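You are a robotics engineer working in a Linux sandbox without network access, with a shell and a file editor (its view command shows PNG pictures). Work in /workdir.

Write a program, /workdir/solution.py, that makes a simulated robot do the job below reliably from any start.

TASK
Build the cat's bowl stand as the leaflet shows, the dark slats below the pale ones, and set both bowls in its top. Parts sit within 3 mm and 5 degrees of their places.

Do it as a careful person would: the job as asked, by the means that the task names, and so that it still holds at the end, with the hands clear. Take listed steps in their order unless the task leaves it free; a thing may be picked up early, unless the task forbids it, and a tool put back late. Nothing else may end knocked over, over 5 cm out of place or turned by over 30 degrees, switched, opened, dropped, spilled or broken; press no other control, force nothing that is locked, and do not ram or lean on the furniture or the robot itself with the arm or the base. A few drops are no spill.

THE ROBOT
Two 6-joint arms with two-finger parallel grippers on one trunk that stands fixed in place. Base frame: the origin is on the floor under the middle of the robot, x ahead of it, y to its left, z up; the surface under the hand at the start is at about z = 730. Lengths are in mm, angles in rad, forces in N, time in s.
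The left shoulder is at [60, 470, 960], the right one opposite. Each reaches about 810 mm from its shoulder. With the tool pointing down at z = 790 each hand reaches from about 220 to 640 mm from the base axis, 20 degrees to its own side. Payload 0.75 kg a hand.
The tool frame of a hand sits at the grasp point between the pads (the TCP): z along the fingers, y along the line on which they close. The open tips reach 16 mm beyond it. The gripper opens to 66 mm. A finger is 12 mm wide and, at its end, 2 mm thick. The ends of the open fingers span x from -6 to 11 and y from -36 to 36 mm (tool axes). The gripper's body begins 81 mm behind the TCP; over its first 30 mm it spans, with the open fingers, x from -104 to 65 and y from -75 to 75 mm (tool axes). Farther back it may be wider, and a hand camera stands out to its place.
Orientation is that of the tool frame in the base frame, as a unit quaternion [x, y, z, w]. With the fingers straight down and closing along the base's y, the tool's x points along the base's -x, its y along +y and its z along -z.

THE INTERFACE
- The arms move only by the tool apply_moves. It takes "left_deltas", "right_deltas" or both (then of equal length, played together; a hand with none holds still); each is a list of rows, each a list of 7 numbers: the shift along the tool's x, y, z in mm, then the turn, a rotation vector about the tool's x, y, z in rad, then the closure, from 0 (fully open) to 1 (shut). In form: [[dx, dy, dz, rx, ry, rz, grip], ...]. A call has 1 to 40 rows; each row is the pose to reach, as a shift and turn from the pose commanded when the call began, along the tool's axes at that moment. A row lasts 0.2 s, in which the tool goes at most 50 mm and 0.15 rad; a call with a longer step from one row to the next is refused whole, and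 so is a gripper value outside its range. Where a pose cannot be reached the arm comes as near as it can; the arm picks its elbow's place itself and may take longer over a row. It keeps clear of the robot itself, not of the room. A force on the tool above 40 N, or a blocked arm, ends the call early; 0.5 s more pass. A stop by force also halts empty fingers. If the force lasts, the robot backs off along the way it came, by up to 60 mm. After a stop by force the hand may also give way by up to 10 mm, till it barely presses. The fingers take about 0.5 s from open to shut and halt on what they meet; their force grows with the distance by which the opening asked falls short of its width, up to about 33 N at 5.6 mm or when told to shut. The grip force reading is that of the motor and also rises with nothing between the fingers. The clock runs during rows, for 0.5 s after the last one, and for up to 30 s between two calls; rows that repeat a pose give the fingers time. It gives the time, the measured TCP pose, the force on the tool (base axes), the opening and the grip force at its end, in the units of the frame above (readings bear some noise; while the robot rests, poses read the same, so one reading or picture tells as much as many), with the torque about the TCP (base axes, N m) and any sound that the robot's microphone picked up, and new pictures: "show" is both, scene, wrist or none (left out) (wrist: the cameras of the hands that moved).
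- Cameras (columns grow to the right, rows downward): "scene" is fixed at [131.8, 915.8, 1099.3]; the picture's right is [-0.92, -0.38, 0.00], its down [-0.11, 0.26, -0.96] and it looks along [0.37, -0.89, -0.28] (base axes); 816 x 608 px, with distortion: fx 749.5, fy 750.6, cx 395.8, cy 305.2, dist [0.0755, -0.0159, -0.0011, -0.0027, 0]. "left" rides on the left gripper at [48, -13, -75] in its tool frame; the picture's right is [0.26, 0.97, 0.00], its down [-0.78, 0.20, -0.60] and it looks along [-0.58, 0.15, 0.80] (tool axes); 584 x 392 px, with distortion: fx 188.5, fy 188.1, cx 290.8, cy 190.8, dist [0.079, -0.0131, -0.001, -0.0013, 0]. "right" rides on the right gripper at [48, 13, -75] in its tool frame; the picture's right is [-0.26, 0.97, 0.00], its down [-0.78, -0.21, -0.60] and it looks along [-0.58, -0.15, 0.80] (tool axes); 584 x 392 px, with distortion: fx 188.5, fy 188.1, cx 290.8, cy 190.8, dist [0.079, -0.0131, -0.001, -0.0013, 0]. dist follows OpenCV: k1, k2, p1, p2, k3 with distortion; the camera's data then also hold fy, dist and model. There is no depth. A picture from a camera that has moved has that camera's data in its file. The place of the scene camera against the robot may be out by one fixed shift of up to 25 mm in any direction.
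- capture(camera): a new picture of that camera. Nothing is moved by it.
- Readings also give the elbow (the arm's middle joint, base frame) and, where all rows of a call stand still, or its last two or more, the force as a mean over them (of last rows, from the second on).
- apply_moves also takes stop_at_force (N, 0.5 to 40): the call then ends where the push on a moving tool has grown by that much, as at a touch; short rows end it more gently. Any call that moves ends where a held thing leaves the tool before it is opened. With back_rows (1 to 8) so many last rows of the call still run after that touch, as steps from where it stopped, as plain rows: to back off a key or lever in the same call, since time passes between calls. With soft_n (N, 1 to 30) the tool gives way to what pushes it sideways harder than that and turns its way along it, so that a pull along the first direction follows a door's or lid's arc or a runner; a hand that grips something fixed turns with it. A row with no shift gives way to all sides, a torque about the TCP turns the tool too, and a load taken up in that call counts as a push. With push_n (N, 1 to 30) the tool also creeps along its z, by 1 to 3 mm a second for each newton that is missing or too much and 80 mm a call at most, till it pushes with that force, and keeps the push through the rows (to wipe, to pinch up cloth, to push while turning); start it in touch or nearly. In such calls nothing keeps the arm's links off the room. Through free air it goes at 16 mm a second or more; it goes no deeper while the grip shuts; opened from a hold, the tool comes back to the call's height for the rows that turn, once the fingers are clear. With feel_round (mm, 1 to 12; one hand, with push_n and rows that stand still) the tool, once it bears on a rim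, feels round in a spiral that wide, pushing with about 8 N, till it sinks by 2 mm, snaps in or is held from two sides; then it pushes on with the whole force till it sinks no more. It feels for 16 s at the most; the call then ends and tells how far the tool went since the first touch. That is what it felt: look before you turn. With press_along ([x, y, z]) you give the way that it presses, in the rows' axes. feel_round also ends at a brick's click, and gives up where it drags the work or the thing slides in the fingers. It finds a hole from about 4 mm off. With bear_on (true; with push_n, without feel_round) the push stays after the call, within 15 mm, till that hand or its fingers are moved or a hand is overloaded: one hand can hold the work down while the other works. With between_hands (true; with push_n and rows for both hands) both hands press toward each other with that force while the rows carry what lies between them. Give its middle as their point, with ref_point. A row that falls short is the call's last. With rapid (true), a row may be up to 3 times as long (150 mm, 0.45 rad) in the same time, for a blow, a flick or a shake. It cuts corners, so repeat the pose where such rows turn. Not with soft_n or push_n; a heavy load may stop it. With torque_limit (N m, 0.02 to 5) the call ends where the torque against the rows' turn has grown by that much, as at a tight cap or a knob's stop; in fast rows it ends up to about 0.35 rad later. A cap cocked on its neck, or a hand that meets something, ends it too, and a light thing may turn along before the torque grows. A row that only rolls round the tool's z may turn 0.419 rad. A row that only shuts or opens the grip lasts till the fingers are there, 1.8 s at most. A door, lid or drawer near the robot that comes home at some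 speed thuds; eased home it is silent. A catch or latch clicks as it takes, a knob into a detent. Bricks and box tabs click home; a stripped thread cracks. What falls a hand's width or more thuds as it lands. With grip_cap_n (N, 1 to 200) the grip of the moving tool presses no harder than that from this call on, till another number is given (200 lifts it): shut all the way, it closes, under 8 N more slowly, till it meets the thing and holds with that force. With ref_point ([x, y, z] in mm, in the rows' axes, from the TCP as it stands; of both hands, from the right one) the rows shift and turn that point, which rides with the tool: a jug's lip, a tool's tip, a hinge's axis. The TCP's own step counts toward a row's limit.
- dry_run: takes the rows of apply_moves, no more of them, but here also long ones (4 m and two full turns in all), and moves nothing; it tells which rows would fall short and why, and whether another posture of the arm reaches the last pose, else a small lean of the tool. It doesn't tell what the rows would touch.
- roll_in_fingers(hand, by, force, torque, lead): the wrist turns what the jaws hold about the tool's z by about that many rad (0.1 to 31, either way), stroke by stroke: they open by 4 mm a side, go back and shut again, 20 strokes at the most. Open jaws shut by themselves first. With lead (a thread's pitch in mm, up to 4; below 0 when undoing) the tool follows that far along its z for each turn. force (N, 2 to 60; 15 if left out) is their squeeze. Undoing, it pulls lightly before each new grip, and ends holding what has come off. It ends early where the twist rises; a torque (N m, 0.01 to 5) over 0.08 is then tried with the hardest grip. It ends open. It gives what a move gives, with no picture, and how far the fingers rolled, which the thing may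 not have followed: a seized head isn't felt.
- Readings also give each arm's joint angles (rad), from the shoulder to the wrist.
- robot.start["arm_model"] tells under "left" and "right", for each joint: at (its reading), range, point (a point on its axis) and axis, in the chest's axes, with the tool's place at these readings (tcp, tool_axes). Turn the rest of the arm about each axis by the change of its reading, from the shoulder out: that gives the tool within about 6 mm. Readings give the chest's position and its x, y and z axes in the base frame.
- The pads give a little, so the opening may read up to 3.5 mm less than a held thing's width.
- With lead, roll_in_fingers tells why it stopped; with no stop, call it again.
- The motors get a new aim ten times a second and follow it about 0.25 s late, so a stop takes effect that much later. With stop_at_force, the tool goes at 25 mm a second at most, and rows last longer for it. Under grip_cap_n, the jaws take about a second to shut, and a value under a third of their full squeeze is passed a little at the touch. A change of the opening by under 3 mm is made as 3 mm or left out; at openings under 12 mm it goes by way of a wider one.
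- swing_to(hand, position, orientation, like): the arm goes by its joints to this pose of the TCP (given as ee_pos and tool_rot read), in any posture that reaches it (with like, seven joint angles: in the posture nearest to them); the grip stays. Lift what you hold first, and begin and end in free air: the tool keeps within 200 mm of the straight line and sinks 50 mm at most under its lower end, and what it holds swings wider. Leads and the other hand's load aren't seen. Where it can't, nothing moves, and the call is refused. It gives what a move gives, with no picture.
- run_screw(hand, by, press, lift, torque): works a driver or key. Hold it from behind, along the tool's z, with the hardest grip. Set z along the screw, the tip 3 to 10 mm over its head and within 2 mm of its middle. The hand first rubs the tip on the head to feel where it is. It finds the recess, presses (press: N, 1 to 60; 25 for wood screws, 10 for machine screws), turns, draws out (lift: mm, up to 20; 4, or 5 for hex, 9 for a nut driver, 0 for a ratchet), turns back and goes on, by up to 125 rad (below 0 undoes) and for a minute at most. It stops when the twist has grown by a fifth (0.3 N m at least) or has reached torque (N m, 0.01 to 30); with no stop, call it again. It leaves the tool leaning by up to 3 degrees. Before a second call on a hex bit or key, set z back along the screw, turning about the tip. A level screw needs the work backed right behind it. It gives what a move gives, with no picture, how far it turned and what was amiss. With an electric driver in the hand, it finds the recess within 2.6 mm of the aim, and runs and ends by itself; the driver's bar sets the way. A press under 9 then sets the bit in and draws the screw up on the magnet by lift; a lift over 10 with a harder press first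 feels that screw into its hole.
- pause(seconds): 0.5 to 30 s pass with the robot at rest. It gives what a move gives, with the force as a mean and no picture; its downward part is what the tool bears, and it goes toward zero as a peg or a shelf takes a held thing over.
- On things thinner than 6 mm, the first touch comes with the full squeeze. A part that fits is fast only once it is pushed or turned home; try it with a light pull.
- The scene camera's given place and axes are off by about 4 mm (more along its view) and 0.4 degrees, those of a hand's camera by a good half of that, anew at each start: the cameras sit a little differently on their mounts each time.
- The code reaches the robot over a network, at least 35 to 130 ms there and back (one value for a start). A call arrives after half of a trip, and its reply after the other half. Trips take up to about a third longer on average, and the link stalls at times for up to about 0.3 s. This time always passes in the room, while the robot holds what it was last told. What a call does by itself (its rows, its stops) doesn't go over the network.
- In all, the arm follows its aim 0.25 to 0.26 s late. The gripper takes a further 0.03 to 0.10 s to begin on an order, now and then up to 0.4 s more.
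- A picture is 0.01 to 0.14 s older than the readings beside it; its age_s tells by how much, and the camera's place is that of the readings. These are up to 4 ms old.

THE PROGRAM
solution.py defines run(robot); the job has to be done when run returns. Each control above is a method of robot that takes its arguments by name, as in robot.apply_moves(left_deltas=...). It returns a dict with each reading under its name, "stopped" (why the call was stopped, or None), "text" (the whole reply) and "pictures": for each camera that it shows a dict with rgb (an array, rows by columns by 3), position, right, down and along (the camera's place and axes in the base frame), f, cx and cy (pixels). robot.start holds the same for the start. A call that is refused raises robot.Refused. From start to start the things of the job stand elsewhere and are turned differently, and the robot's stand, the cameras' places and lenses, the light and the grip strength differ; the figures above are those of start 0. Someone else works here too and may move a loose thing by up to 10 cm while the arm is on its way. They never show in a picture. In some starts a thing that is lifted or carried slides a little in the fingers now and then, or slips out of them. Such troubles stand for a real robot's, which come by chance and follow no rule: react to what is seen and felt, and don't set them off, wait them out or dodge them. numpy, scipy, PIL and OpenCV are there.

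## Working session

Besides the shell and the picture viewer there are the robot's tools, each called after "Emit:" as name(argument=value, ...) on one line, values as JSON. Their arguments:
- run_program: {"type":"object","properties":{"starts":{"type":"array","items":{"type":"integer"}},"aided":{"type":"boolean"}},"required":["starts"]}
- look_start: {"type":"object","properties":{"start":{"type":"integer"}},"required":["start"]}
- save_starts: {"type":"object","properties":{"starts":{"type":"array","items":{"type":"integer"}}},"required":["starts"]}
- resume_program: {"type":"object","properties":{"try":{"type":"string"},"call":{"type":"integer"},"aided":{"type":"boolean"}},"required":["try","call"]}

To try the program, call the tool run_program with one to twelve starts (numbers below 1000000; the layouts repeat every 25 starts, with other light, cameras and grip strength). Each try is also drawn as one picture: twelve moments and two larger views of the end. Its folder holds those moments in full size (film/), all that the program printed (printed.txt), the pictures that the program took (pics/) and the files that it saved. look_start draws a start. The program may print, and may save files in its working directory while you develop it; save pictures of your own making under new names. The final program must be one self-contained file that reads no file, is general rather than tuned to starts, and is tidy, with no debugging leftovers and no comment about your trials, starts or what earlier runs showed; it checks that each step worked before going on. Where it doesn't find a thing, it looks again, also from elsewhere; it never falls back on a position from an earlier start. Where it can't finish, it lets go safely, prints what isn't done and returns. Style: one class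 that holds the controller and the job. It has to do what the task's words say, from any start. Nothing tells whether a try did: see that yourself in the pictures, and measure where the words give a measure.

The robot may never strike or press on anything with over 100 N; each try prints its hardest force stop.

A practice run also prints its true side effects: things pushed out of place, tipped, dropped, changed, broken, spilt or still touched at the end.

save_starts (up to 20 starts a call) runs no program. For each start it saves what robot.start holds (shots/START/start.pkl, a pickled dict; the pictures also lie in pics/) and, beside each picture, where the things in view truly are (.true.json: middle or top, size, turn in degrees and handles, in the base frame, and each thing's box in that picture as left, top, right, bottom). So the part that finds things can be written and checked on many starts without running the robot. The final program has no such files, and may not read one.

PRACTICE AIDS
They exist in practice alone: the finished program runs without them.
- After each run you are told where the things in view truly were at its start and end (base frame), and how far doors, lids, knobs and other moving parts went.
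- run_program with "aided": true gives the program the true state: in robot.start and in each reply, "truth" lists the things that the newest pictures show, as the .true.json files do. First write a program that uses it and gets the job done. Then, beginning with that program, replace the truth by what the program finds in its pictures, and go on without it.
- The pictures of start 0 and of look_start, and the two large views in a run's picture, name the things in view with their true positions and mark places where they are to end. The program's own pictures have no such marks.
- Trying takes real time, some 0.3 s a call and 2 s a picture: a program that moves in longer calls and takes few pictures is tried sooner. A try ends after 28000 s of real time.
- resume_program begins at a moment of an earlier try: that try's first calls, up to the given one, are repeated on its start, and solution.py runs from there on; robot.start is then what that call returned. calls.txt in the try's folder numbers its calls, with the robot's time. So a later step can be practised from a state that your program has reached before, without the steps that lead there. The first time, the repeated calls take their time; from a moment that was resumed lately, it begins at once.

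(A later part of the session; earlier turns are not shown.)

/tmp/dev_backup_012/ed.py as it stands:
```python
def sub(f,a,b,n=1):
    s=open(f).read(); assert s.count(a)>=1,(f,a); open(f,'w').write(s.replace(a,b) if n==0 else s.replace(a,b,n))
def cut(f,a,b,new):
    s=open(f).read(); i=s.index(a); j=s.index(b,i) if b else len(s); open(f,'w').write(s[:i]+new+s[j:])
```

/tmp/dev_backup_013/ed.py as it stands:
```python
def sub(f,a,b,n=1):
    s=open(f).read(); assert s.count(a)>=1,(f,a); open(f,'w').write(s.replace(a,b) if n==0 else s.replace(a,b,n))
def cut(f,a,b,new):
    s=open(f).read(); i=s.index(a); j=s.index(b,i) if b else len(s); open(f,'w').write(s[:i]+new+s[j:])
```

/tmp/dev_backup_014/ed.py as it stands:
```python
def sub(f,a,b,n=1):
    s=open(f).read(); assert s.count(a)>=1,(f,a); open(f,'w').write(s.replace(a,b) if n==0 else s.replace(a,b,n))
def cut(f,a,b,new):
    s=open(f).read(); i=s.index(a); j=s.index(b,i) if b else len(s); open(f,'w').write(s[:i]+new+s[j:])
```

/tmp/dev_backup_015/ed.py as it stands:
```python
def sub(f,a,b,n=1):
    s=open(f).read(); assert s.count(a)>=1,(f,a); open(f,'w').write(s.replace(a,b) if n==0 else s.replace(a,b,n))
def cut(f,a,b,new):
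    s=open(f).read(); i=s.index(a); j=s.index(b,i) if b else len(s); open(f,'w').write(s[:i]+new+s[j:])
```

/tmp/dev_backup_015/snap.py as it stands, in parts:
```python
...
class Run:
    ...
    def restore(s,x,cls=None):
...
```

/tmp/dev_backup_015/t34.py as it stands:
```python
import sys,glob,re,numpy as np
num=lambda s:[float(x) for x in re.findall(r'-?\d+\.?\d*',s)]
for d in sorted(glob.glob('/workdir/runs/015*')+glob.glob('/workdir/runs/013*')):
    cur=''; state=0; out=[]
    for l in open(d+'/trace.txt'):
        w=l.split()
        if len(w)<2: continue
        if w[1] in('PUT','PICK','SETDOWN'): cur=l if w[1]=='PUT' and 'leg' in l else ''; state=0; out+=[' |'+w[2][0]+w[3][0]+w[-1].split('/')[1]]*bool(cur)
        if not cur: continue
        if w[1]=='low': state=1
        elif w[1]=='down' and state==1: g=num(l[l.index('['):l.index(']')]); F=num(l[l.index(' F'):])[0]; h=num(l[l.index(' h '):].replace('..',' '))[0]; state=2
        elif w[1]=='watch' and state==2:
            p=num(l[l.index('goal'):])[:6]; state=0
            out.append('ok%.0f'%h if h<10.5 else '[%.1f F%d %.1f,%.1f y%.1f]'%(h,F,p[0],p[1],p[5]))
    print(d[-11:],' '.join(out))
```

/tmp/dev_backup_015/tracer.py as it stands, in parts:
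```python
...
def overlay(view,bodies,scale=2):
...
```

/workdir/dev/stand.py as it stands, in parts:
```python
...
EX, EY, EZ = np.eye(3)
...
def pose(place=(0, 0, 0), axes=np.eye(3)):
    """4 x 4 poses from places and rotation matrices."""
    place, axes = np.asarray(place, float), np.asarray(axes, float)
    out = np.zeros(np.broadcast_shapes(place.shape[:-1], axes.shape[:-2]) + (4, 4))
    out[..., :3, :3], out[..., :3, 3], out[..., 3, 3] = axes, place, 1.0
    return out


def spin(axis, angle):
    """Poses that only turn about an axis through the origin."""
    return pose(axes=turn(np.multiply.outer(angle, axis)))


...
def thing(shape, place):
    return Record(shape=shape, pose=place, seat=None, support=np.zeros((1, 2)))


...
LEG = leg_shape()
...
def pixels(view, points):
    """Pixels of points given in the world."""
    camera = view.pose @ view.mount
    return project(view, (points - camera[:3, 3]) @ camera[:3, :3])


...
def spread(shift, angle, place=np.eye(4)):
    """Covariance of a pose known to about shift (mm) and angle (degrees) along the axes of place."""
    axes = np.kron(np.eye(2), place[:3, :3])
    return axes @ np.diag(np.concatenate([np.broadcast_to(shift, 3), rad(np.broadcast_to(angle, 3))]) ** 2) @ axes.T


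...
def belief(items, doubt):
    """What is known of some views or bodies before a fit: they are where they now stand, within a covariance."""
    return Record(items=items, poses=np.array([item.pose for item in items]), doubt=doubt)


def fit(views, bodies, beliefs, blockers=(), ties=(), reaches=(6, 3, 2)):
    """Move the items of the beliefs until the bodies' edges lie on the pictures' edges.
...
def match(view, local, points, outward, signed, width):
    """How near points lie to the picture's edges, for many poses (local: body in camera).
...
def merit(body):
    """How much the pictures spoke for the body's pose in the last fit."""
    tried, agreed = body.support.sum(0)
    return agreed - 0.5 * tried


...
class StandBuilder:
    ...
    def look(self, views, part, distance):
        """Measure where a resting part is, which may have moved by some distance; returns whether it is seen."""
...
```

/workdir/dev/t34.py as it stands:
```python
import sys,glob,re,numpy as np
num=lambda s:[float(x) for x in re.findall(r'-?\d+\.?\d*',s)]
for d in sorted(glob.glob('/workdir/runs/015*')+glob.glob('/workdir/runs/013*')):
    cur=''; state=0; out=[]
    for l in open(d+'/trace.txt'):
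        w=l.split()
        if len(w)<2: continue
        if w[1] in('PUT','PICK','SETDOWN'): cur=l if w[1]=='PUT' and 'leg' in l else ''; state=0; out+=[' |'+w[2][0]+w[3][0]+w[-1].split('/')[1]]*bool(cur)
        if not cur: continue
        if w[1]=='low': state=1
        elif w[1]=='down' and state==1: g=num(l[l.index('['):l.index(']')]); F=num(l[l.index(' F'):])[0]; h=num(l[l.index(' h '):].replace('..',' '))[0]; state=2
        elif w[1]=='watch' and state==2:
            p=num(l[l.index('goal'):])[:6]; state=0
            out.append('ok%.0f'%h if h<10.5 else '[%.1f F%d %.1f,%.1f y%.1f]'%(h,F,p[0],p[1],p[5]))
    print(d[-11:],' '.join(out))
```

```bash
cd /workdir; head -22 runs/015_start44/trace.txt | cut -c1-200; echo ...; grep -n "" runs/015_start44/trace.txt | awk -F'#' '{split($2,a," "); if (a[1]>=196 && a[1]<=300) print}' | cut -c1-200 | head -60
```

```text
#41 FOUND 15 MISSING []
#42 PICK leg [ 342. -114.  756.] right [0. 0. 7.] h70/l-30 cost 8.0 open 41 for rack
#45   look rs 0.66 n=[126  52] [0.2 0.2 0.1|-0.6 -0.2 0.2]
#45   GROOVES turned
#45 PICK leg [ 342. -114.  756.] left [0. 0. 7.] h70/l-38 cost 8.2 open 41 for rack
#49   look ls 0.77 n=[101  43] [-0.1 -0.0 -0.1|-0.2 -0.0 0.1]
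#49   GROOVES turned
#49 PICK leg [ 342. -114.  756.] right [0. 0. 7.] h70/l-30 cost 8.1 open 41 for rack
#53   look rs 0.73 n=[87 52] [0.1 -0.1 0.2|0.2 0.2 -0.1]
#53   GROOVES turned
#53 PICK leg [ 342. -114.  756.] left [0. 0. 7.] h70/l-38 cost 8.2 open 41 for rack
#57   look ls 0.77 n=[101  43] [-0.1 0.2 -0.2|0.0 0.1 0.1]
#57   GROOVES turned
#57 PICK leg [ 342. -114.  756.] right [0. 0. 7.] h70/l-30 cost 8.0 open 41 for rack
#61   look rs 0.66 n=[126  52] [0.1 -0.2 0.2|-0.1 -0.2 -0.1]
#61   GROOVES turned
#61 PICK leg [ 342. -114.  757.] left [0. 0. 7.] h70/l-38 cost 8.1 open 41 for rack
#65   look ls 0.66 n=[110  44] [-0.2 0.1 -0.2|0.2 0.8 -0.0]
#65   GROOVES turned
#65 PICK leg [ 342. -114.  756.] right [0. 0. 7.] h70/l-30 cost 8.0 open 41 for rack
#69   look rs 0.66 n=[125  52] [0.1 -0.0 0.1|0.0 -0.3 -0.1]
#69   GROOVES turned
...
121:#197   look rs 0.66 n=[128  52] [-0.0 -0.1 0.3|0.0 -0.3 -0.1]
122:#197   GROOVES turned
123:#197 PICK leg [ 342. -115.  757.] left [0. 0. 7.] h70/l-37 cost 8.1 open 41 for rack
124:#201   look ls 0.78 n=[102  43] [0.0 0.0 -0.2|-0.0 0.2 0.1]
125:#201   GROOVES turned
126:#201 PICK leg [ 342. -115.  757.] right [0. 0. 7.] h70/l-30 cost 8.0 open 41 for rack
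127:#205   look rs 0.66 n=[126  52] [0.1 -0.0 0.1|-0.0 -0.1 -0.1]
128:#205   GROOVES turned
129:#205 PICK leg [ 342. -115.  757.] left [0. 0. 7.] h70/l-38 cost 8.2 open 41 for rack
130:#209   look ls 0.65 n=[115  44] [-0.1 0.0 -0.1|0.1 0.4 0.0]
131:#209   GROOVES turned
132:#209 PICK leg [ 342. -115.  757.] right [0. 0. 7.] h70/l-30 cost 8.0 open 41 for rack
133:#213   look rs 0.79 n=[115  52] [0.0 0.1 0.0|0.0 -0.1 -0.1]
134:#215   low [-1.1 -3.0 -1.0|-0.5 0.6 -0.2] F2 
135:#216   down [0.8 -0.8 -0.3|0.2 -0.1 0.0] F1 
136:#217   shut 27.3
137:#219   watch r 0.66 n=[134] [0.2 -0.0 -0.2|-0.1 0.1 0.2]
138:#219 PUT rack [411. -29. 790.] h89/l60
139:#223   watch rs 0.68 n=[133   7] [0.0 -0.1 0.1|0.2 0.3 0.3] goal [4.0 0.5 39.7|-0.5 -0.5 -0.6]
140:#224   low [0.9 0.2 1.3|-0.1 -0.1 -0.2] F1 h 22.3..22.4
141:#225   watch r 0.67 n=[133] [-0.1 -0.0 0.1|-0.1 -0.3 0.0] goal [0.9 0.3 22.5|0.3 -0.0 -0.1]
142:#226   down [-0.1 -0.2 0.9|-0.2 0.4 0.0] F2 h 7.7..8.0
143:#228   watch rs 0.66 n=[111   5] [0.0 -0.0 0.0|0.1 -0.6 -0.0] goal [-0.0 -0.3 7.6|0.3 0.2 -0.1]
144:#229   down [0.1 -0.0 2.2|0.1 0.3 -0.2] F4 h 0.1..0.3
145:#235   look rs 0.67 n=[139  25] [0.5 0.8 0.1|0.5 -0.2 -0.6] goal [0.5 0.8 0.1|0.5 -0.2 -0.6]
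146:#235   GROOVES turned
147:#247   look llrrs 0.78 n=[158  61 129  82  61] [-0.3 -1.0 0.3|-0.9 0.3 1.2] goal [0.3 0.0 0.3|-0.4 -0.1 -90.0]
148:#247   GROOVES turned
149:#247 PICK leg [412. -29. 790.] right [0. 0. 7.] h0/l44 cost 1.2 open 41 for far right leg
150:#251   look rs 0.85 n=[152  40] [0.2 -0.0 0.0|0.1 -0.5 -0.3]
151:#253   low [1.2 -0.4 -0.3|-0.3 0.3 -0.1] F2 
152:#254   down [0.7 -0.7 -0.1|-0.4 0.1 0.1] F2 
153:#255   shut 27.1
154:#257   watch r 0.78 n=[165] [-0.4 -0.0 -0.0|-0.6 0.4 0.3]
155:#257 PUT far right leg [621. -64. 796.] h0/l45
156:#260   watch rs 0.81 n=[166  55] [0.7 0.1 -0.5|-0.0 -0.2 0.1] goal [1.0 -0.4 39.2|0.2 -0.4 -0.1]
157:#261   low [-0.4 -1.2 -0.3|-0.1 -0.2 -0.0] F0 h 20.6..20.8
158:#262   watch r 0.82 n=[164] [-0.7 -0.1 0.4|0.1 -0.3 -0.1] goal [0.2 -1.1 21.2|-0.3 -0.5 -0.0]
159:#263   down [0.3 -0.4 1.7|0.3 -0.1 -0.2] F1 h 8.6..8.8
160:#265   watch rs 0.83 n=[150  46] [0.1 -0.0 -0.2|0.2 -0.1 0.1] goal [-0.0 -0.5 8.9|0.2 -0.2 -0.3]
161:#266   down [0.3 -0.1 2.6|-0.2 0.2 0.2] F4 h 0.5..0.7
162:#272   look rs 0.84 n=[144  74] [-0.5 0.0 0.2|-0.0 -0.2 -0.5] goal [-0.4 -0.0 0.3|-0.0 -0.2 -0.5]
163:#272 PICK leg [424. 253. 789.] left [0. 0. 7.] h-132/l22 cost 0.4 open 41 for far left leg
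164:#276   look ls 0.87 n=[138  34] [-0.2 -0.0 -0.3|0.2 0.2 0.3]
165:#278   low [-0.6 0.8 -0.8|0.1 -0.1 0.0] F2 
166:#279   down [-0.5 -0.3 -0.1|0.0 0.1 0.1] F1 
167:#280   shut 27.1
168:#282   watch l 0.78 n=[136] [0.3 0.1 -0.1|-0.4 -0.4 -0.2]
169:#282 PUT far left leg [625. 216. 796.] h0/l22
170:#286   watch ls 0.76 n=[136   0] [0.2 -0.0 -0.2|0.0 -0.1 0.1] goal [1.0 0.8 38.6|-0.1 -0.1 0.2]
171:#287   low [0.1 0.8 0.2|0.0 -0.2 -0.0] F2 h 21.2..21.3
172:#288   watch l 0.76 n=[135] [0.1 0.0 -0.1|-0.1 -0.1 -0.1] goal [-0.3 0.7 21.4|0.1 -0.3 0.1]
173:#289   down [1.3 -0.4 5.8|-0.0 -0.4 0.1] F9 h 12.6..12.9
174:#291   watch ls 0.74 n=[130   0] [0.2 -0.1 -0.4|0.1 1.0 0.1] goal [0.7 -0.2 12.1|-0.1 0.6 -0.1] ERR[-0.1 -0.2  3.4]
175:#294   watch ls 0.76 n=[139   0] [-0.0 0.0 0.3|0.0 0.3 -0.1] goal [2.6 -0.6 37.6|0.1 0.8 0.1]
176:#295   low [-0.3 0.4 -0.8|0.1 -0.2 -0.0] F1 h 20.2..20.3
177:#296   watch l 0.77 n=[137] [-0.0 0.1 -0.1|-0.2 -0.1 -0.1] goal [-0.4 0.4 20.4|0.3 -0.2 0.1]
178:#297   down [0.3 -0.4 -0.3|-0.1 0.1 0.1] F2 h 6.6..6.7
179:#299   watch ls 0.73 n=[129   0] [-0.0 -0.0 -0.0|0.1 -0.1 0.0] goal [0.2 -0.1 6.4|-0.2 -0.0 -0.0]
180:#300   down [0.3 0.2 2.8|-0.1 -0.0 0.1] F6 h 0.8..0.9
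```

```bash
cd /workdir/dev; cat dbg.py; cat > t36.py <<'E'
from snap import *
r=Run('015_start44')
ims=[]
for n in (45,49):
    b,views,part=r.restore(r.at(n)); b.look(views,part,4)
    print([ (t['name'],t['centre'],t['yaw'],t.get('tilt')) for t in views[0].truth if 'leg' in t['name']])
    others=[x for x in b.things if x is not part]
    for q in range(4):
        o=thing(LEG,part.pose@spin(EZ,q*np.pi/2)); fit(views,[o],[belief([o],spread(1.5,3))],others,reaches=(2,2))
        print(n,q,o.pose[:3,:2].T.round(1).tolist(),o.support.round(1).tolist(),round(merit(o),1))
        at=pixels(views[0],part.pose[None,:3,3])[0]; x,y=int(at[0]),int(at[1])
        im=overlay(views[0],[o]+others,3)[max(3*y-150,0):3*y+150,3*x-180:3*x+180]; ims.append(cv2.resize(im,(360,300)))
    im=cv2.resize(np.clip(views[0].rgb,0,255).astype(np.uint8)[...,::-1],None,fx=3,fy=3,interpolation=cv2.INTER_CUBIC)[max(3*y-150,0):3*y+150,3*x-180:3*x+180]; ims.append(cv2.resize(im,(360,300)))
cv2.imwrite('../v/a.png',np.vstack([np.hstack(ims[:5]),np.hstack(ims[5:])]))
E
python t36.py
```

```text
from stand import *
import pickle
def draw(view,bodies,scale=2,crop=None,blockers=None,k=None):
    im=np.clip(view.rgb,0,255).astype(np.uint8)[...,::-1].copy()
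    im[view.free<0.5]=im[view.free<0.5]//2+np.array([60,0,0],np.uint8)
    im=cv2.resize(im,None,fx=scale,fy=scale,interpolation=cv2.INTER_CUBIC)
    for b in bodies:
        f=find_steps(view,b,edge_points(view,b,bodies if blockers is None else blockers,spacing=4),2)
        ok=((np.abs(f.offset)<0.7)*f.strength).max(1)>0 if len(f.at) else []
        for p,n,o in zip(f.at,f.across,ok):
            t=n[::-1]*(1,-1)*1.2
            a=((p-t+.5)*scale-.5)*16; c=((p+t+.5)*scale-.5)*16
            cv2.line(im,tuple(int(x) for x in a),tuple(int(x) for x in c),(0,200,0) if o else (255,0,255),1,cv2.LINE_AA,4)
    if crop is not None:
        im=im[int(crop[1]*scale):int(crop[3]*scale),int(crop[0]*scale):int(crop[2]*scale)]
    return im
def sheet(ims,cols,out='/workdir/v/a.png'):
    h=max(i.shape[0] for i in ims); w=max(i.shape[1] for i in ims)
    M=np.zeros((h*((len(ims)+cols-1)//cols),w*cols,3),np.uint8)
    for k,i in enumerate(ims): M[k//cols*h:k//cols*h+i.shape[0],k%cols*w:k%cols*w+i.shape[1]]=i
    cv2.imwrite(out,M)
np.set_printoptions(precision=2,suppress=True,linewidth=200)
#45   look rs 0.66 n=[126  52] [0.2 0.2 0.1|-0.6 -0.2 0.2]
[('grooved leg', [357.0, 132.0, 789.0], -61.0, 0), ('grooved leg', [418.0, 236.0, 789.0], 49.0, 0), ('grooved leg', [352.0, 71.0, 789.0], 13.0, 0), ('grooved leg', [342.0, -132.0, 756.0], 161.0, 90)]
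45 0 [[-0.0, -0.0, -1.0], [-0.9, 0.3, 0.0]] [[126.4, 73.8], [51.7, 46.0]] 30.7
45 1 [[-0.9, 0.3, 0.0], [0.0, 0.0, 1.0]] [[128.5, 69.3], [60.5, 45.1]] 19.8
45 2 [[0.0, 0.0, 1.0], [0.9, -0.3, -0.0]] [[128.5, 69.4], [51.9, 34.1]] 13.3
45 3 [[0.9, -0.3, -0.0], [-0.0, -0.0, -1.0]] [[89.3, 73.9], [43.2, 35.1]] 42.7
#49   look ls 0.77 n=[101  43] [-0.1 -0.0 -0.1|-0.2 -0.0 0.1]
[('grooved leg', [357.0, 132.0, 789.0], -61.0, 0), ('grooved leg', [418.0, 236.0, 789.0], 49.0, 0), ('grooved leg', [352.0, 71.0, 789.0], 13.0, 0), ('grooved leg', [342.0, -132.0, 756.0], 161.0, 90)]
49 0 [[0.9, -0.3, 0.0], [-0.0, -0.0, -1.0]] [[100.7, 79.4], [43.2, 34.2]] 41.6
49 1 [[-0.0, -0.0, -1.0], [-0.9, 0.3, -0.0]] [[69.6, 63.4], [51.8, 46.7]] 49.3
49 2 [[-0.9, 0.3, -0.0], [0.0, 0.0, 1.0]] [[78.3, 58.7], [60.5, 45.9]] 35.2
49 3 [[0.0, 0.0, 1.0], [0.9, -0.3, 0.0]] [[94.2, 74.8], [52.0, 33.3]] 35.1
```

View /workdir/v/a.png

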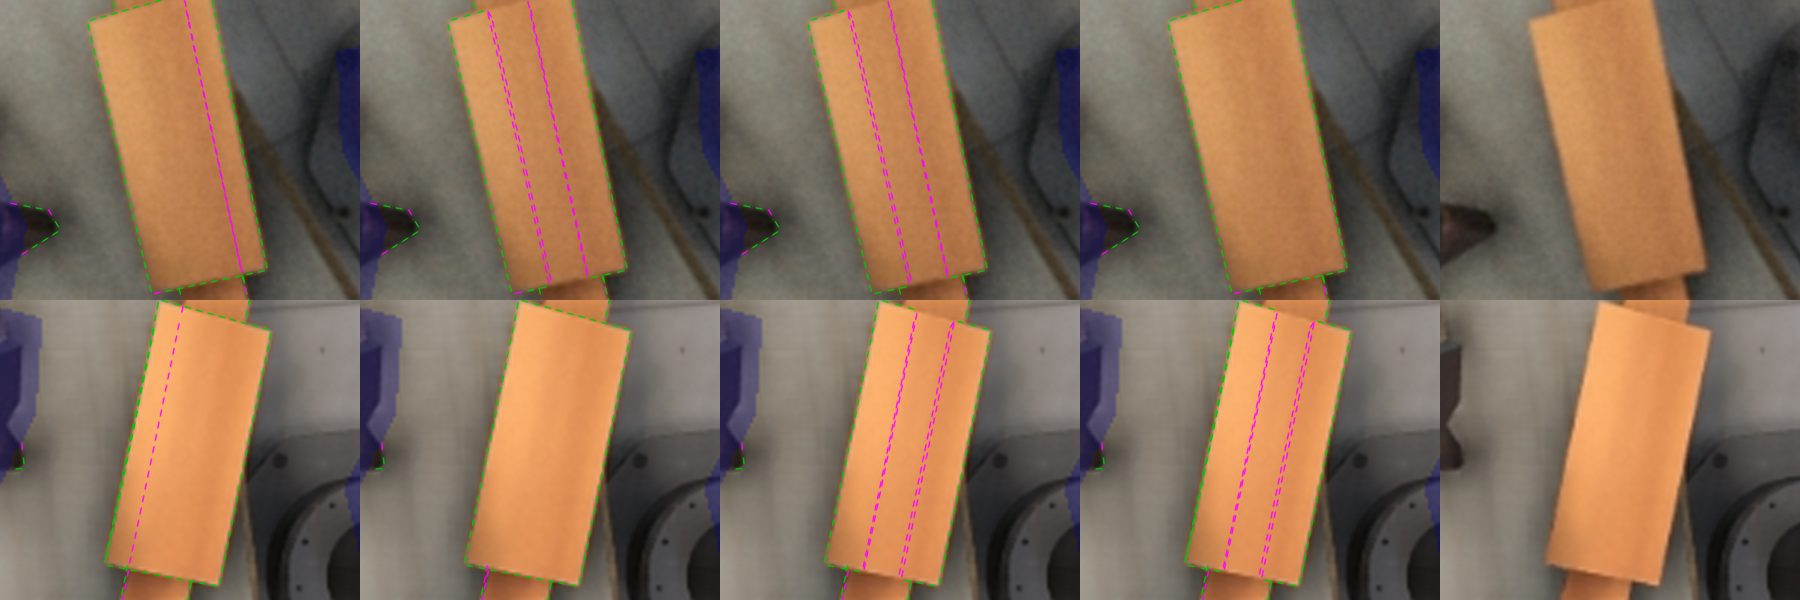

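```bash
cd /workdir/dev; python - <<'E'
from ed import *
sub('t34.py',"out+=[' |'+w[2][0]+w[3][0]+w[-1].split('/')[1]]*bool(cur)","out+=[' |'+w[2][0]+w[3][0]+w[-1].split('/')[1]] if cur else []")
E
python t34.py
```

```text
013_start25  |frl59 [12.2 F6 1.2,-0.2 y0.6] ok8  |fll58 [13.8 F6 1.9,-1.6 y0.1] [12.7 F6 1.0,-1.4 y-0.1] ok10  |fll59 [13.7 F6 1.4,-1.5 y-0.4] ok7  |nrl7 ok8  |nll0 ok7
013_start26  |frl-44 ok6  |fll57 ok7  |nrl6
013_start28  |frl37 [12.6 F8 0.8,0.5 y0.2] ok7  |fll15 ok8  |nrl7 ok6  |nll0 ok7
013_start29  |frl46 [12.5 F7 0.9,1.0 y0.5] ok9  |fll14 ok6  |nrl15 ok8  |nll38 ok7
013_start30  |frl30 ok8  |fll7 ok6  |nrl0 [12.8 F8 0.3,0.5 y0.3] ok8  |nll0 ok7
013_start31  |frl46 ok6  |fll15 [13.0 F8 1.2,-0.3 y0.4] ok8  |nrl15 ok7  |nll0 [12.7 F12 0.2,-0.1 y-0.4] ok7
013_start32  |frl38 [25.3 F15 3.8,-0.5 y0.0] [12.8 F9 0.6,0.3 y-0.7] [13.8 F6 0.6,-0.0 y0.0]  |frl38 ok7  |fll-15 ok8  |nrl-59 ok7
013_start33  |frl45 ok7  |fll22 ok7  |nrl7 ok6  |nll0 ok8
015_start34  |frl60 ok8  |fll0 ok6  |nrl15 ok7  |nll0 ok6
015_start35  |frl45 [12.7 F7 0.3,0.9 y0.5] [12.8 F6 0.7,0.4 y0.5] [15.1 F8 0.9,3.4 y0.4] [12.8 F7 0.2,0.5 y0.4]  |frl61 [13.7 F7 1.7,1.2 y0.8] [12.7 F7 1.8,0.4 y0.7] [14.9 F6 1.9,3.1 y0.4] ok10  |fll22 [13.5 F8 1.2,-0.4 y-0.0] [12.6 F8 0.8,-0.4 y0.1] ok8  |nrl15 ok8  |nll0 ok8
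015_start36  |frl51 [12.8 F6 0.7,0.8 y0.1] [15.2 F3 1.9,3.5 y0.0] [15.2 F3 1.4,4.4 y-0.1] [13.3 F6 0.6,0.7 y0.2]  |frl-44 [13.1 F3 0.6,1.3 y-0.1] [13.2 F6 0.9,1.5 y0.4] [14.5 F7 1.4,2.4 y0.2] [13.1 F4 0.8,1.4 y0.0]  |frl59 [13.1 F6 0.6,1.2 y0.4] ok8  |fll22 ok8  |nrl46 [13.1 F6 1.1,-1.0 y0.2] ok7  |nll0 ok6
015_start37  |frl60 ok8  |fll22 [12.1 F10 1.5,-0.1 y-0.4] ok7  |nrl15 ok6  |nll0 ok9
015_start38  |frl46 [12.5 F8 0.2,0.2 y0.5] [12.6 F6 0.6,0.2 y0.4] [13.0 F6 0.8,0.9 y0.4] ok9  |fll21 ok8  |nrl15 ok7  |nll0 ok7
015_start39  |frl45 [13.3 F5 0.9,-0.5 y0.6] ok7  |fll0 ok6  |nrl0 ok7  |nll7 ok8
015_start40  |frl45 ok7  |fll22 ok7  |nrl14 [12.8 F11 0.9,1.1 y-0.2] [11.6 F13 0.4,0.6 y-0.3] [12.5 F9 0.6,0.7 y-0.1] ok8  |nll0 ok7
015_start41  |frl45 ok7  |fll22 ok7  |nrl7 ok6  |nll0 ok8
015_start42 
015_start43  |frl37 [13.6 F7 2.1,1.1 y0.2] [12.3 F5 0.4,-0.2 y0.2] ok7  |fll22 ok8  |nrl29 ok5  |nll0 ok7
015_start44  |frl45 ok9  |fll22 [12.6 F9 0.7,-0.2 y-0.1] ok7  |nrl22 ok6  |nll0 ok7
015_start45  |frl45 ok4  |fll22 ok7  |nrl15 [11.9 F7 -0.2,0.2 y0.1] [12.8 F9 0.7,1.1 y-0.1] [12.5 F10 0.3,0.8 y0.2] ok7  |nll0 ok6
```

```bash
cd /workdir; grep -n "" runs/015_start35/trace.txt | awk -F'#' '{split($2,a," "); if (a[1]>=92 && a[1]<=200) print}' | cut -c1-170
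```

```text
28:#93   look rs 0.88 n=[152  93] [-0.0 0.2 0.2|-0.4 -0.3 0.2]
29:#95   low [-0.1 -1.5 -0.6|-0.2 0.2 -0.1] F1 
30:#96   down [0.7 0.1 -0.8|-0.1 0.1 -0.1] F2 
31:#97   shut 27.2
32:#99   watch r 0.84 n=[144] [-0.6 -0.1 0.2|0.5 0.2 -0.4]
33:#99 PUT far right leg [641. -86. 797.] h0/l45
34:#102   watch rs 0.83 n=[144  56] [-0.1 0.0 0.0|-0.1 0.7 0.1] goal [0.7 1.8 39.2|0.1 0.6 0.2]
35:#103   low [0.4 -0.6 -0.2|-0.0 0.0 -0.2] F1 h 20.7..20.8
36:#104   watch r 0.83 n=[144] [-0.2 -0.0 0.1|0.0 -0.3 0.0] goal [0.4 -0.8 20.8|-0.0 -0.2 -0.3]
37:#105   down [0.6 0.8 5.9|-0.4 -0.6 0.3] F7 h 12.7..13.2
38:#107   watch rs 0.86 n=[147  56] [0.2 -0.0 -0.2|0.1 -0.3 -0.2] goal [0.3 0.9 13.1|-0.6 -0.9 0.5]
39:#110   watch rs 0.82 n=[143  55] [0.2 0.1 -0.3|-0.2 0.3 0.0] goal [2.1 2.7 40.4|-0.2 -0.9 0.7]
40:#111   low [-0.8 -0.5 -1.1|0.0 0.0 0.0] F1 h 19.9..19.9
41:#112   watch r 0.82 n=[144] [-0.2 -0.1 0.3|0.2 -0.2 0.1] goal [-0.3 -0.6 19.9|-0.1 -0.2 -0.2]
42:#113   down [1.0 0.2 5.9|0.0 -0.4 0.2] F6 h 12.8..13.1
43:#115   watch rs 0.84 n=[146  57] [0.0 0.0 -0.1|-0.2 0.3 -0.1] goal [0.7 0.4 13.0|0.0 -0.1 0.5]
44:#118   watch rs 0.82 n=[145  56] [0.0 -0.0 -0.0|0.0 1.1 0.2] goal [1.5 1.0 38.2|0.3 0.8 0.6]
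45:#119   low [-0.1 0.0 -0.7|-0.4 0.0 -0.1] F1 h 20.2..20.4
46:#120   watch r 0.81 n=[145] [-0.2 -0.0 0.2|0.2 -0.5 0.0] goal [0.2 1.2 20.3|-0.5 -0.5 -0.2]
47:#121   down [0.7 2.2 8.3|0.3 -0.7 0.1] F8 h 15.1..15.6
48:#123   watch rs 0.84 n=[142  53] [0.1 0.0 -0.1|-0.3 0.5 -0.1] goal [0.9 3.4 15.4|0.4 -0.2 0.4]
49:#126   watch rs 0.81 n=[150  56] [0.0 0.0 -0.1|-0.2 0.3 -0.0] goal [2.1 3.0 37.6|0.5 0.2 0.7]
50:#127   low [-0.8 -0.6 -1.3|0.1 0.3 -0.0] F2 h 19.6..19.8
51:#128   watch r 0.81 n=[149] [-0.1 0.0 0.1|0.1 0.3 0.1] goal [-0.8 -1.8 19.5|0.2 0.7 -0.2]
52:#129   down [0.4 1.6 5.9|0.0 -0.4 0.2] F7 h 12.8..13.0
53:#131   watch rs 0.84 n=[148  56] [0.0 -0.0 -0.2|-0.1 0.1 -0.2] goal [0.2 0.5 13.0|-0.0 -0.3 0.4]
54:#132 TROUBLE the far right leg does not go in
55:#133   shut 27.2
56:#133 SETDOWN leg
57:#135   down [0.4 -0.9 -0.3|-0.3 0.1 -0.3] F1 
58:#136   down [0.0 -0.8 2.3|0.1 -0.2 -0.3] F1 
59:#137   down [0.1 -0.1 1.0|-0.2 -0.0 0.1] F2 
60:#138   down [-0.2 -0.7 0.1|-0.5 0.0 0.1] F2 
61:#139   down [0.4 -0.6 0.8|-0.0 -0.1 -0.1] F2 
62:#140   down [0.5 0.7 2.1|-0.2 0.0 0.0] F3 
63:#155   look llrrs 0.90 n=[106  56 161  77  95] [1.1 -0.1 0.1|-0.3 0.0 0.3]
64:#155 PICK leg [433.  20. 790.] right [0. 0. 7.] h0/l60 cost 2.9 open 41 for far right leg
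65:#158   look rs 0.88 n=[162  84] [-0.2 0.3 0.1|0.2 -0.0 0.0]
66:#160   low [0.9 -0.5 0.8|0.0 -0.1 -0.3] F1 
67:#161   down [0.4 0.5 -0.3|0.1 -0.0 -0.1] F2 
68:#162   shut 27.2
69:#164   watch r 0.84 n=[163] [-0.8 -0.2 -0.0|0.5 0.9 -0.6]
70:#164 PUT far right leg [641. -86. 797.] h0/l61
71:#167   watch rs 0.82 n=[162  56] [-0.1 -0.0 0.2|0.0 -0.2 -0.1] goal [2.8 -0.2 39.3|0.1 -0.2 -0.2]
72:#168   low [2.0 0.7 3.5|0.4 -0.5 -0.0] F2 h 24.3..24.7
73:#169   watch r 0.83 n=[170] [-0.3 -0.1 0.2|0.3 0.2 0.2] goal [2.3 0.7 24.9|0.4 -0.3 -0.4]
74:#170   down [1.5 1.3 6.8|-0.1 -0.8 0.4] F7 h 13.7..14.2
75:#172   watch rs 0.84 n=[155  58] [-0.1 0.0 -0.0|-0.3 0.6 -0.1] goal [1.7 1.2 14.1|-0.1 -0.1 0.8]
76:#175   watch rs 0.81 n=[162  56] [0.2 0.0 -0.4|-0.1 0.6 0.0] goal [1.4 1.5 37.7|0.0 0.5 0.9]
77:#176   low [0.5 0.8 2.5|0.4 -0.1 -0.1] F1 h 23.4..23.6
78:#177   watch r 0.80 n=[162] [-0.1 0.0 0.1|0.2 0.1 0.1] goal [0.7 1.0 23.7|0.4 0.0 -0.3]
79:#178   down [2.1 0.7 5.8|-0.3 -0.6 0.4] F7 h 12.7..13.1
80:#180   watch rs 0.86 n=[156  56] [-0.2 -0.0 -0.2|-0.3 1.3 -0.1] goal [1.8 0.4 12.9|-0.2 0.7 0.7]
81:#183   watch rs 0.83 n=[164  56] [0.2 0.0 -0.3|-0.0 0.6 0.1] goal [1.8 1.2 37.8|0.1 1.2 0.6]
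82:#184   low [0.6 0.9 -0.5|0.1 0.2 0.1] F2 h 20.4..20.5
83:#185   watch r 0.82 n=[164] [0.1 -0.0 0.1|0.3 -0.3 0.1] goal [0.7 2.1 20.4|0.0 -0.1 -0.2]
84:#186   down [1.5 1.8 8.1|0.1 -1.1 0.2] F6 h 14.9..15.5
85:#188   watch rs 0.85 n=[163  55] [-0.3 -0.0 0.1|-0.3 0.5 -0.0] goal [1.9 3.1 15.5|0.2 -0.6 0.4]
86:#191   watch rs 0.83 n=[163  55] [0.1 0.0 -0.1|-0.2 -0.0 -0.0] goal [2.8 2.7 36.1|0.1 -0.7 0.7]
87:#192   low [0.9 -0.1 2.3|0.3 -0.4 0.0] F1 h 23.2..23.6
88:#193   watch r 0.82 n=[163] [-0.1 -0.0 0.1|0.2 0.2 0.1] goal [1.0 -1.2 23.3|0.2 -0.2 -0.2]
89:#194   down [-0.4 0.7 2.6|0.1 -0.3 0.0] F2 h 9.6..9.7
90:#196   watch rs 0.83 n=[146  54] [-0.0 0.1 0.0|-0.1 -0.3 -0.0] goal [-0.3 -0.4 9.5|0.0 -0.6 0.2]
91:#197   down [0.6 0.1 2.5|-0.3 -0.1 0.2] F5 h 0.4..0.6
```

```bash
cd /workdir; cat > dev/seg.py <<'E'
"""seg.py RUN_startS a b: trace lines of calls a..b"""
import sys,re
for l in open('/workdir/runs/%s/trace.txt'%sys.argv[1]):
    m=re.match(r'#(\d+)',l)
    if m and int(sys.argv[2])<=int(m.group(1))<=int(sys.argv[3]): print(l.rstrip()[:int(sys.argv[4]) if len(sys.argv)>4 else 160])
E
cd dev; python seg.py 015_start35 326 400; python seg.py 015_start41 196 210; python seg.py 015_start35 481 520
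```

```text
#326   watch l 0.86 n=[38] [-0.6 -0.0 0.5|-0.3 0.5 0.6]
#326 PUT far dark slat [643.  54. 781.] h-90/l40
#331   watch lrs 0.95 n=[ 38 145  58] [-0.8 0.2 -0.6|-0.2 -0.4 -0.0] goal [2.2 3.3 85.5|-0.3 0.2 0.5]
#332   low [0.0 -0.2 -0.4|0.2 0.0 -0.0] F1 h 68.9..69.7
#334   watch lr 0.95 n=[ 28 136] [-0.1 0.0 -0.2|0.0 -0.0 -0.0] goal [-0.2 -0.2 69.2|0.1 0.1 0.0]
#335   down [0.5 0.2 1.5|-0.1 -0.2 -0.2] F1 h 57.4..57.9
#338   watch lrs 0.89 n=[ 14 121  53] [-0.9 -0.4 -0.9|0.2 -0.7 0.2] goal [-0.3 0.3 59.0|-0.9 -0.1 -0.4]
#342   watch lrs 0.95 n=[ 38 148  60] [-0.2 -0.0 -0.1|-0.1 -0.1 0.0] goal [-0.5 0.3 88.1|-1.0 0.2 -0.4]
#343   low [-0.4 0.2 -0.3|-0.1 0.1 -0.0] F1 h 69.6..70.1
#345   watch lr 0.96 n=[ 28 136] [0.4 0.2 0.4|-0.1 0.2 -0.1] goal [-0.3 0.1 68.9|0.1 0.1 0.2]
#346   down [0.1 -0.5 2.7|-0.1 -0.3 -0.5] F3 h 58.6..59.0
#349   watch lrs 0.90 n=[ 16 127  55] [-1.5 0.0 -1.3|0.1 -1.1 -0.0] goal [-0.7 -0.9 60.9|-1.3 -0.2 -0.5]
#353   watch lrs 0.97 n=[ 37 151  61] [-1.0 -0.0 -1.6|-0.1 -1.2 0.0] goal [-1.5 -0.7 92.0|-2.6 -0.3 -0.8]
#354   low [0.4 0.1 0.0|0.2 -0.1 -0.2] F1 h 69.4..70.1
#356   watch lr 0.95 n=[ 30 138] [0.2 0.1 -0.2|0.0 -0.1 -0.0] goal [1.8 0.0 69.7|-0.0 0.0 0.0]
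#357   down [2.1 -2.2 8.1|-0.5 -0.5 0.4] F7 h 63.7..65.9
#360   watch lrs 0.94 n=[ 23 134  55] [-0.2 0.2 0.5|-0.1 0.4 -0.1] goal [3.8 -1.8 64.3|-0.1 -0.4 0.6]
#364   watch lrs 0.95 n=[ 37 155  52] [0.4 0.0 0.1|-0.1 0.2 -0.0] goal [4.9 -3.0 91.1|-0.1 -0.5 0.6]
#365   low [0.7 0.5 -0.1|-0.1 -0.1 -0.0] F1 h 69.8..70.2
#367   watch lr 0.95 n=[ 28 138] [0.2 -0.1 -0.0|0.1 0.0 0.0] goal [-0.8 0.2 69.8|-0.1 0.0 -0.1]
#368   down [0.4 1.0 2.1|0.0 -0.1 0.0] F1 h 58.1..58.2
#371   watch lrs 0.88 n=[ 17 122  52] [0.2 0.1 0.1|-0.1 -0.0 -0.0] goal [-0.6 0.9 57.8|0.0 -0.1 -0.0]
#372   down [0.4 0.1 1.3|0.1 -0.1 -0.1] F0 h 36.8..37.4
#373   down [-0.3 0.1 -1.1|0.3 0.1 0.0] F3 h 21.1..22.5
#380   look lrs 0.83 n=[67 29 45] [-0.3 -0.0 0.2|-0.0 0.1 -0.2] goal [-0.2 0.0 0.2|-0.0 0.1 -0.2]
#380 PICK dark slat [ 535. -213.  758.] right [ -0. -90.   1.] h0/l14 cost 4.1 open 21 for near dark slat
#384   look rs 0.80 n=[92 11] [-0.3 0.0 0.5|-0.3 -0.1 0.1]
#386   low [1.2 0.4 1.3|0.1 -0.2 -0.2] F2
#387   down [-0.2 0.8 0.0|0.1 -0.0 0.1] F1
#388   shut 7.0
#390   watch r 0.83 n=[44] [0.1 -0.1 -0.2|0.1 -0.3 0.1]
#390 PUT near dark slat [523.  55. 781.] h89/l14
#395   watch rls 0.90 n=[ 45 142  61] [0.4 -0.1 0.3|0.0 0.1 0.0] goal [-2.9 -3.1 84.9|-0.0 0.2 0.0]
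#395 TROUBLE the near dark slat is out of reach with this grasp
#396   shut 7.0
#396 SETDOWN dark slat
#399   down [-1.9 -0.6 -2.7|-0.4 0.5 0.1] F1
#400   down [-1.1 -0.4 0.0|-0.1 0.3 0.1] F1
#198   look rs 0.89 n=[122   9] [-0.1 -0.0 0.0|0.1 -0.0 -0.1]
#200   low [0.2 0.3 0.6|0.1 0.1 -0.0] F2
#201   down [-0.1 -0.0 0.3|0.1 0.3 0.3] F6
#202   shut 6.6
#204   watch r 0.79 n=[67] [-0.3 -0.0 -0.4|-0.2 -0.3 -0.0]
#204 PUT near dark slat [514.  66. 781.] h90/l15
#209   watch rls 0.93 n=[ 67 140  34] [-0.2 -0.1 -0.0|0.2 -0.2 -0.0] goal [0.0 -1.7 85.6|0.0 -0.1 -0.4]
#209 TROUBLE the near dark slat is out of reach with this grasp
#210   shut 6.6
#210 SETDOWN dark slat
#481   watch l 0.86 n=[55] [0.3 0.0 0.3|-0.2 0.5 -0.0]
#481 PUT far pale slat [643.  54. 813.] h-90/l45
#486   watch lrs 0.87 n=[ 54 144  57] [-0.6 -0.1 -0.3|0.0 -0.5 0.1] goal [0.9 0.8 54.7|-0.9 0.1 0.1]
#487   low [0.6 -1.1 1.3|0.0 -0.2 -0.1] F-1 h 39.2..39.3
#489   watch lr 0.91 n=[ 47 132] [0.6 0.1 0.4|-0.2 0.0 0.0] goal [0.8 -1.1 38.2|0.1 -0.3 0.2]
#490   down [0.3 -1.6 2.2|-0.4 -0.4 -0.3] F3 h 25.8..27.6
#493   watch lrs 0.87 n=[ 31 118  53] [-1.3 -0.5 -1.7|0.3 -1.0 0.1] goal [-0.9 -1.7 28.9|-1.4 -0.1 -0.6]
#497   watch lrs 0.86 n=[ 56 146  59] [-0.3 0.1 -0.1|0.0 -0.2 0.0] goal [-1.1 -1.7 58.2|-1.5 0.1 -0.5]
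#498   low [0.1 -0.6 1.6|0.0 -0.0 0.0] F1 h 39.4..39.6
#500   watch lr 0.90 n=[ 48 131] [0.4 0.5 0.6|-0.4 0.4 -0.1] goal [0.6 -0.9 38.3|0.4 -0.2 0.4]
#501   down [-0.2 -1.2 2.2|-0.0 -0.2 -0.2] F2 h 26.1..26.3
#504   watch lrs 0.85 n=[ 30 115  54] [-1.3 -0.3 -1.6|0.2 -1.8 0.0] goal [-0.7 -1.2 27.9|-1.8 -0.1 -0.4]
#508   watch lrs 0.83 n=[ 57 146  58] [-0.6 0.1 -0.4|-0.1 -0.1 -0.0] goal [-0.8 -1.3 59.2|-2.0 0.3 -0.3]
#509   low [-0.3 0.1 0.1|-0.0 0.2 -0.0] F1 h 38.1..38.3
#511   watch lr 0.89 n=[ 47 129] [0.9 0.0 0.9|-0.1 0.3 -0.2] goal [0.7 0.2 36.5|0.3 0.2 0.2]
#512   down [-0.6 -0.5 1.0|-0.0 -0.1 -0.2] F0 h 25.0..25.0
#515   watch lrs 0.86 n=[ 30 114  53] [-0.7 0.3 -1.0|0.1 -0.3 0.0] goal [0.6 -0.4 26.3|-0.4 -0.0 -0.1]
#516   down [-0.8 0.3 -2.8|0.2 0.5 0.2] F0 h 0.3..1.5
#517   down [-0.2 0.0 1.5|0.1 0.2 -0.1] F3 h -0.7..-0.4
```

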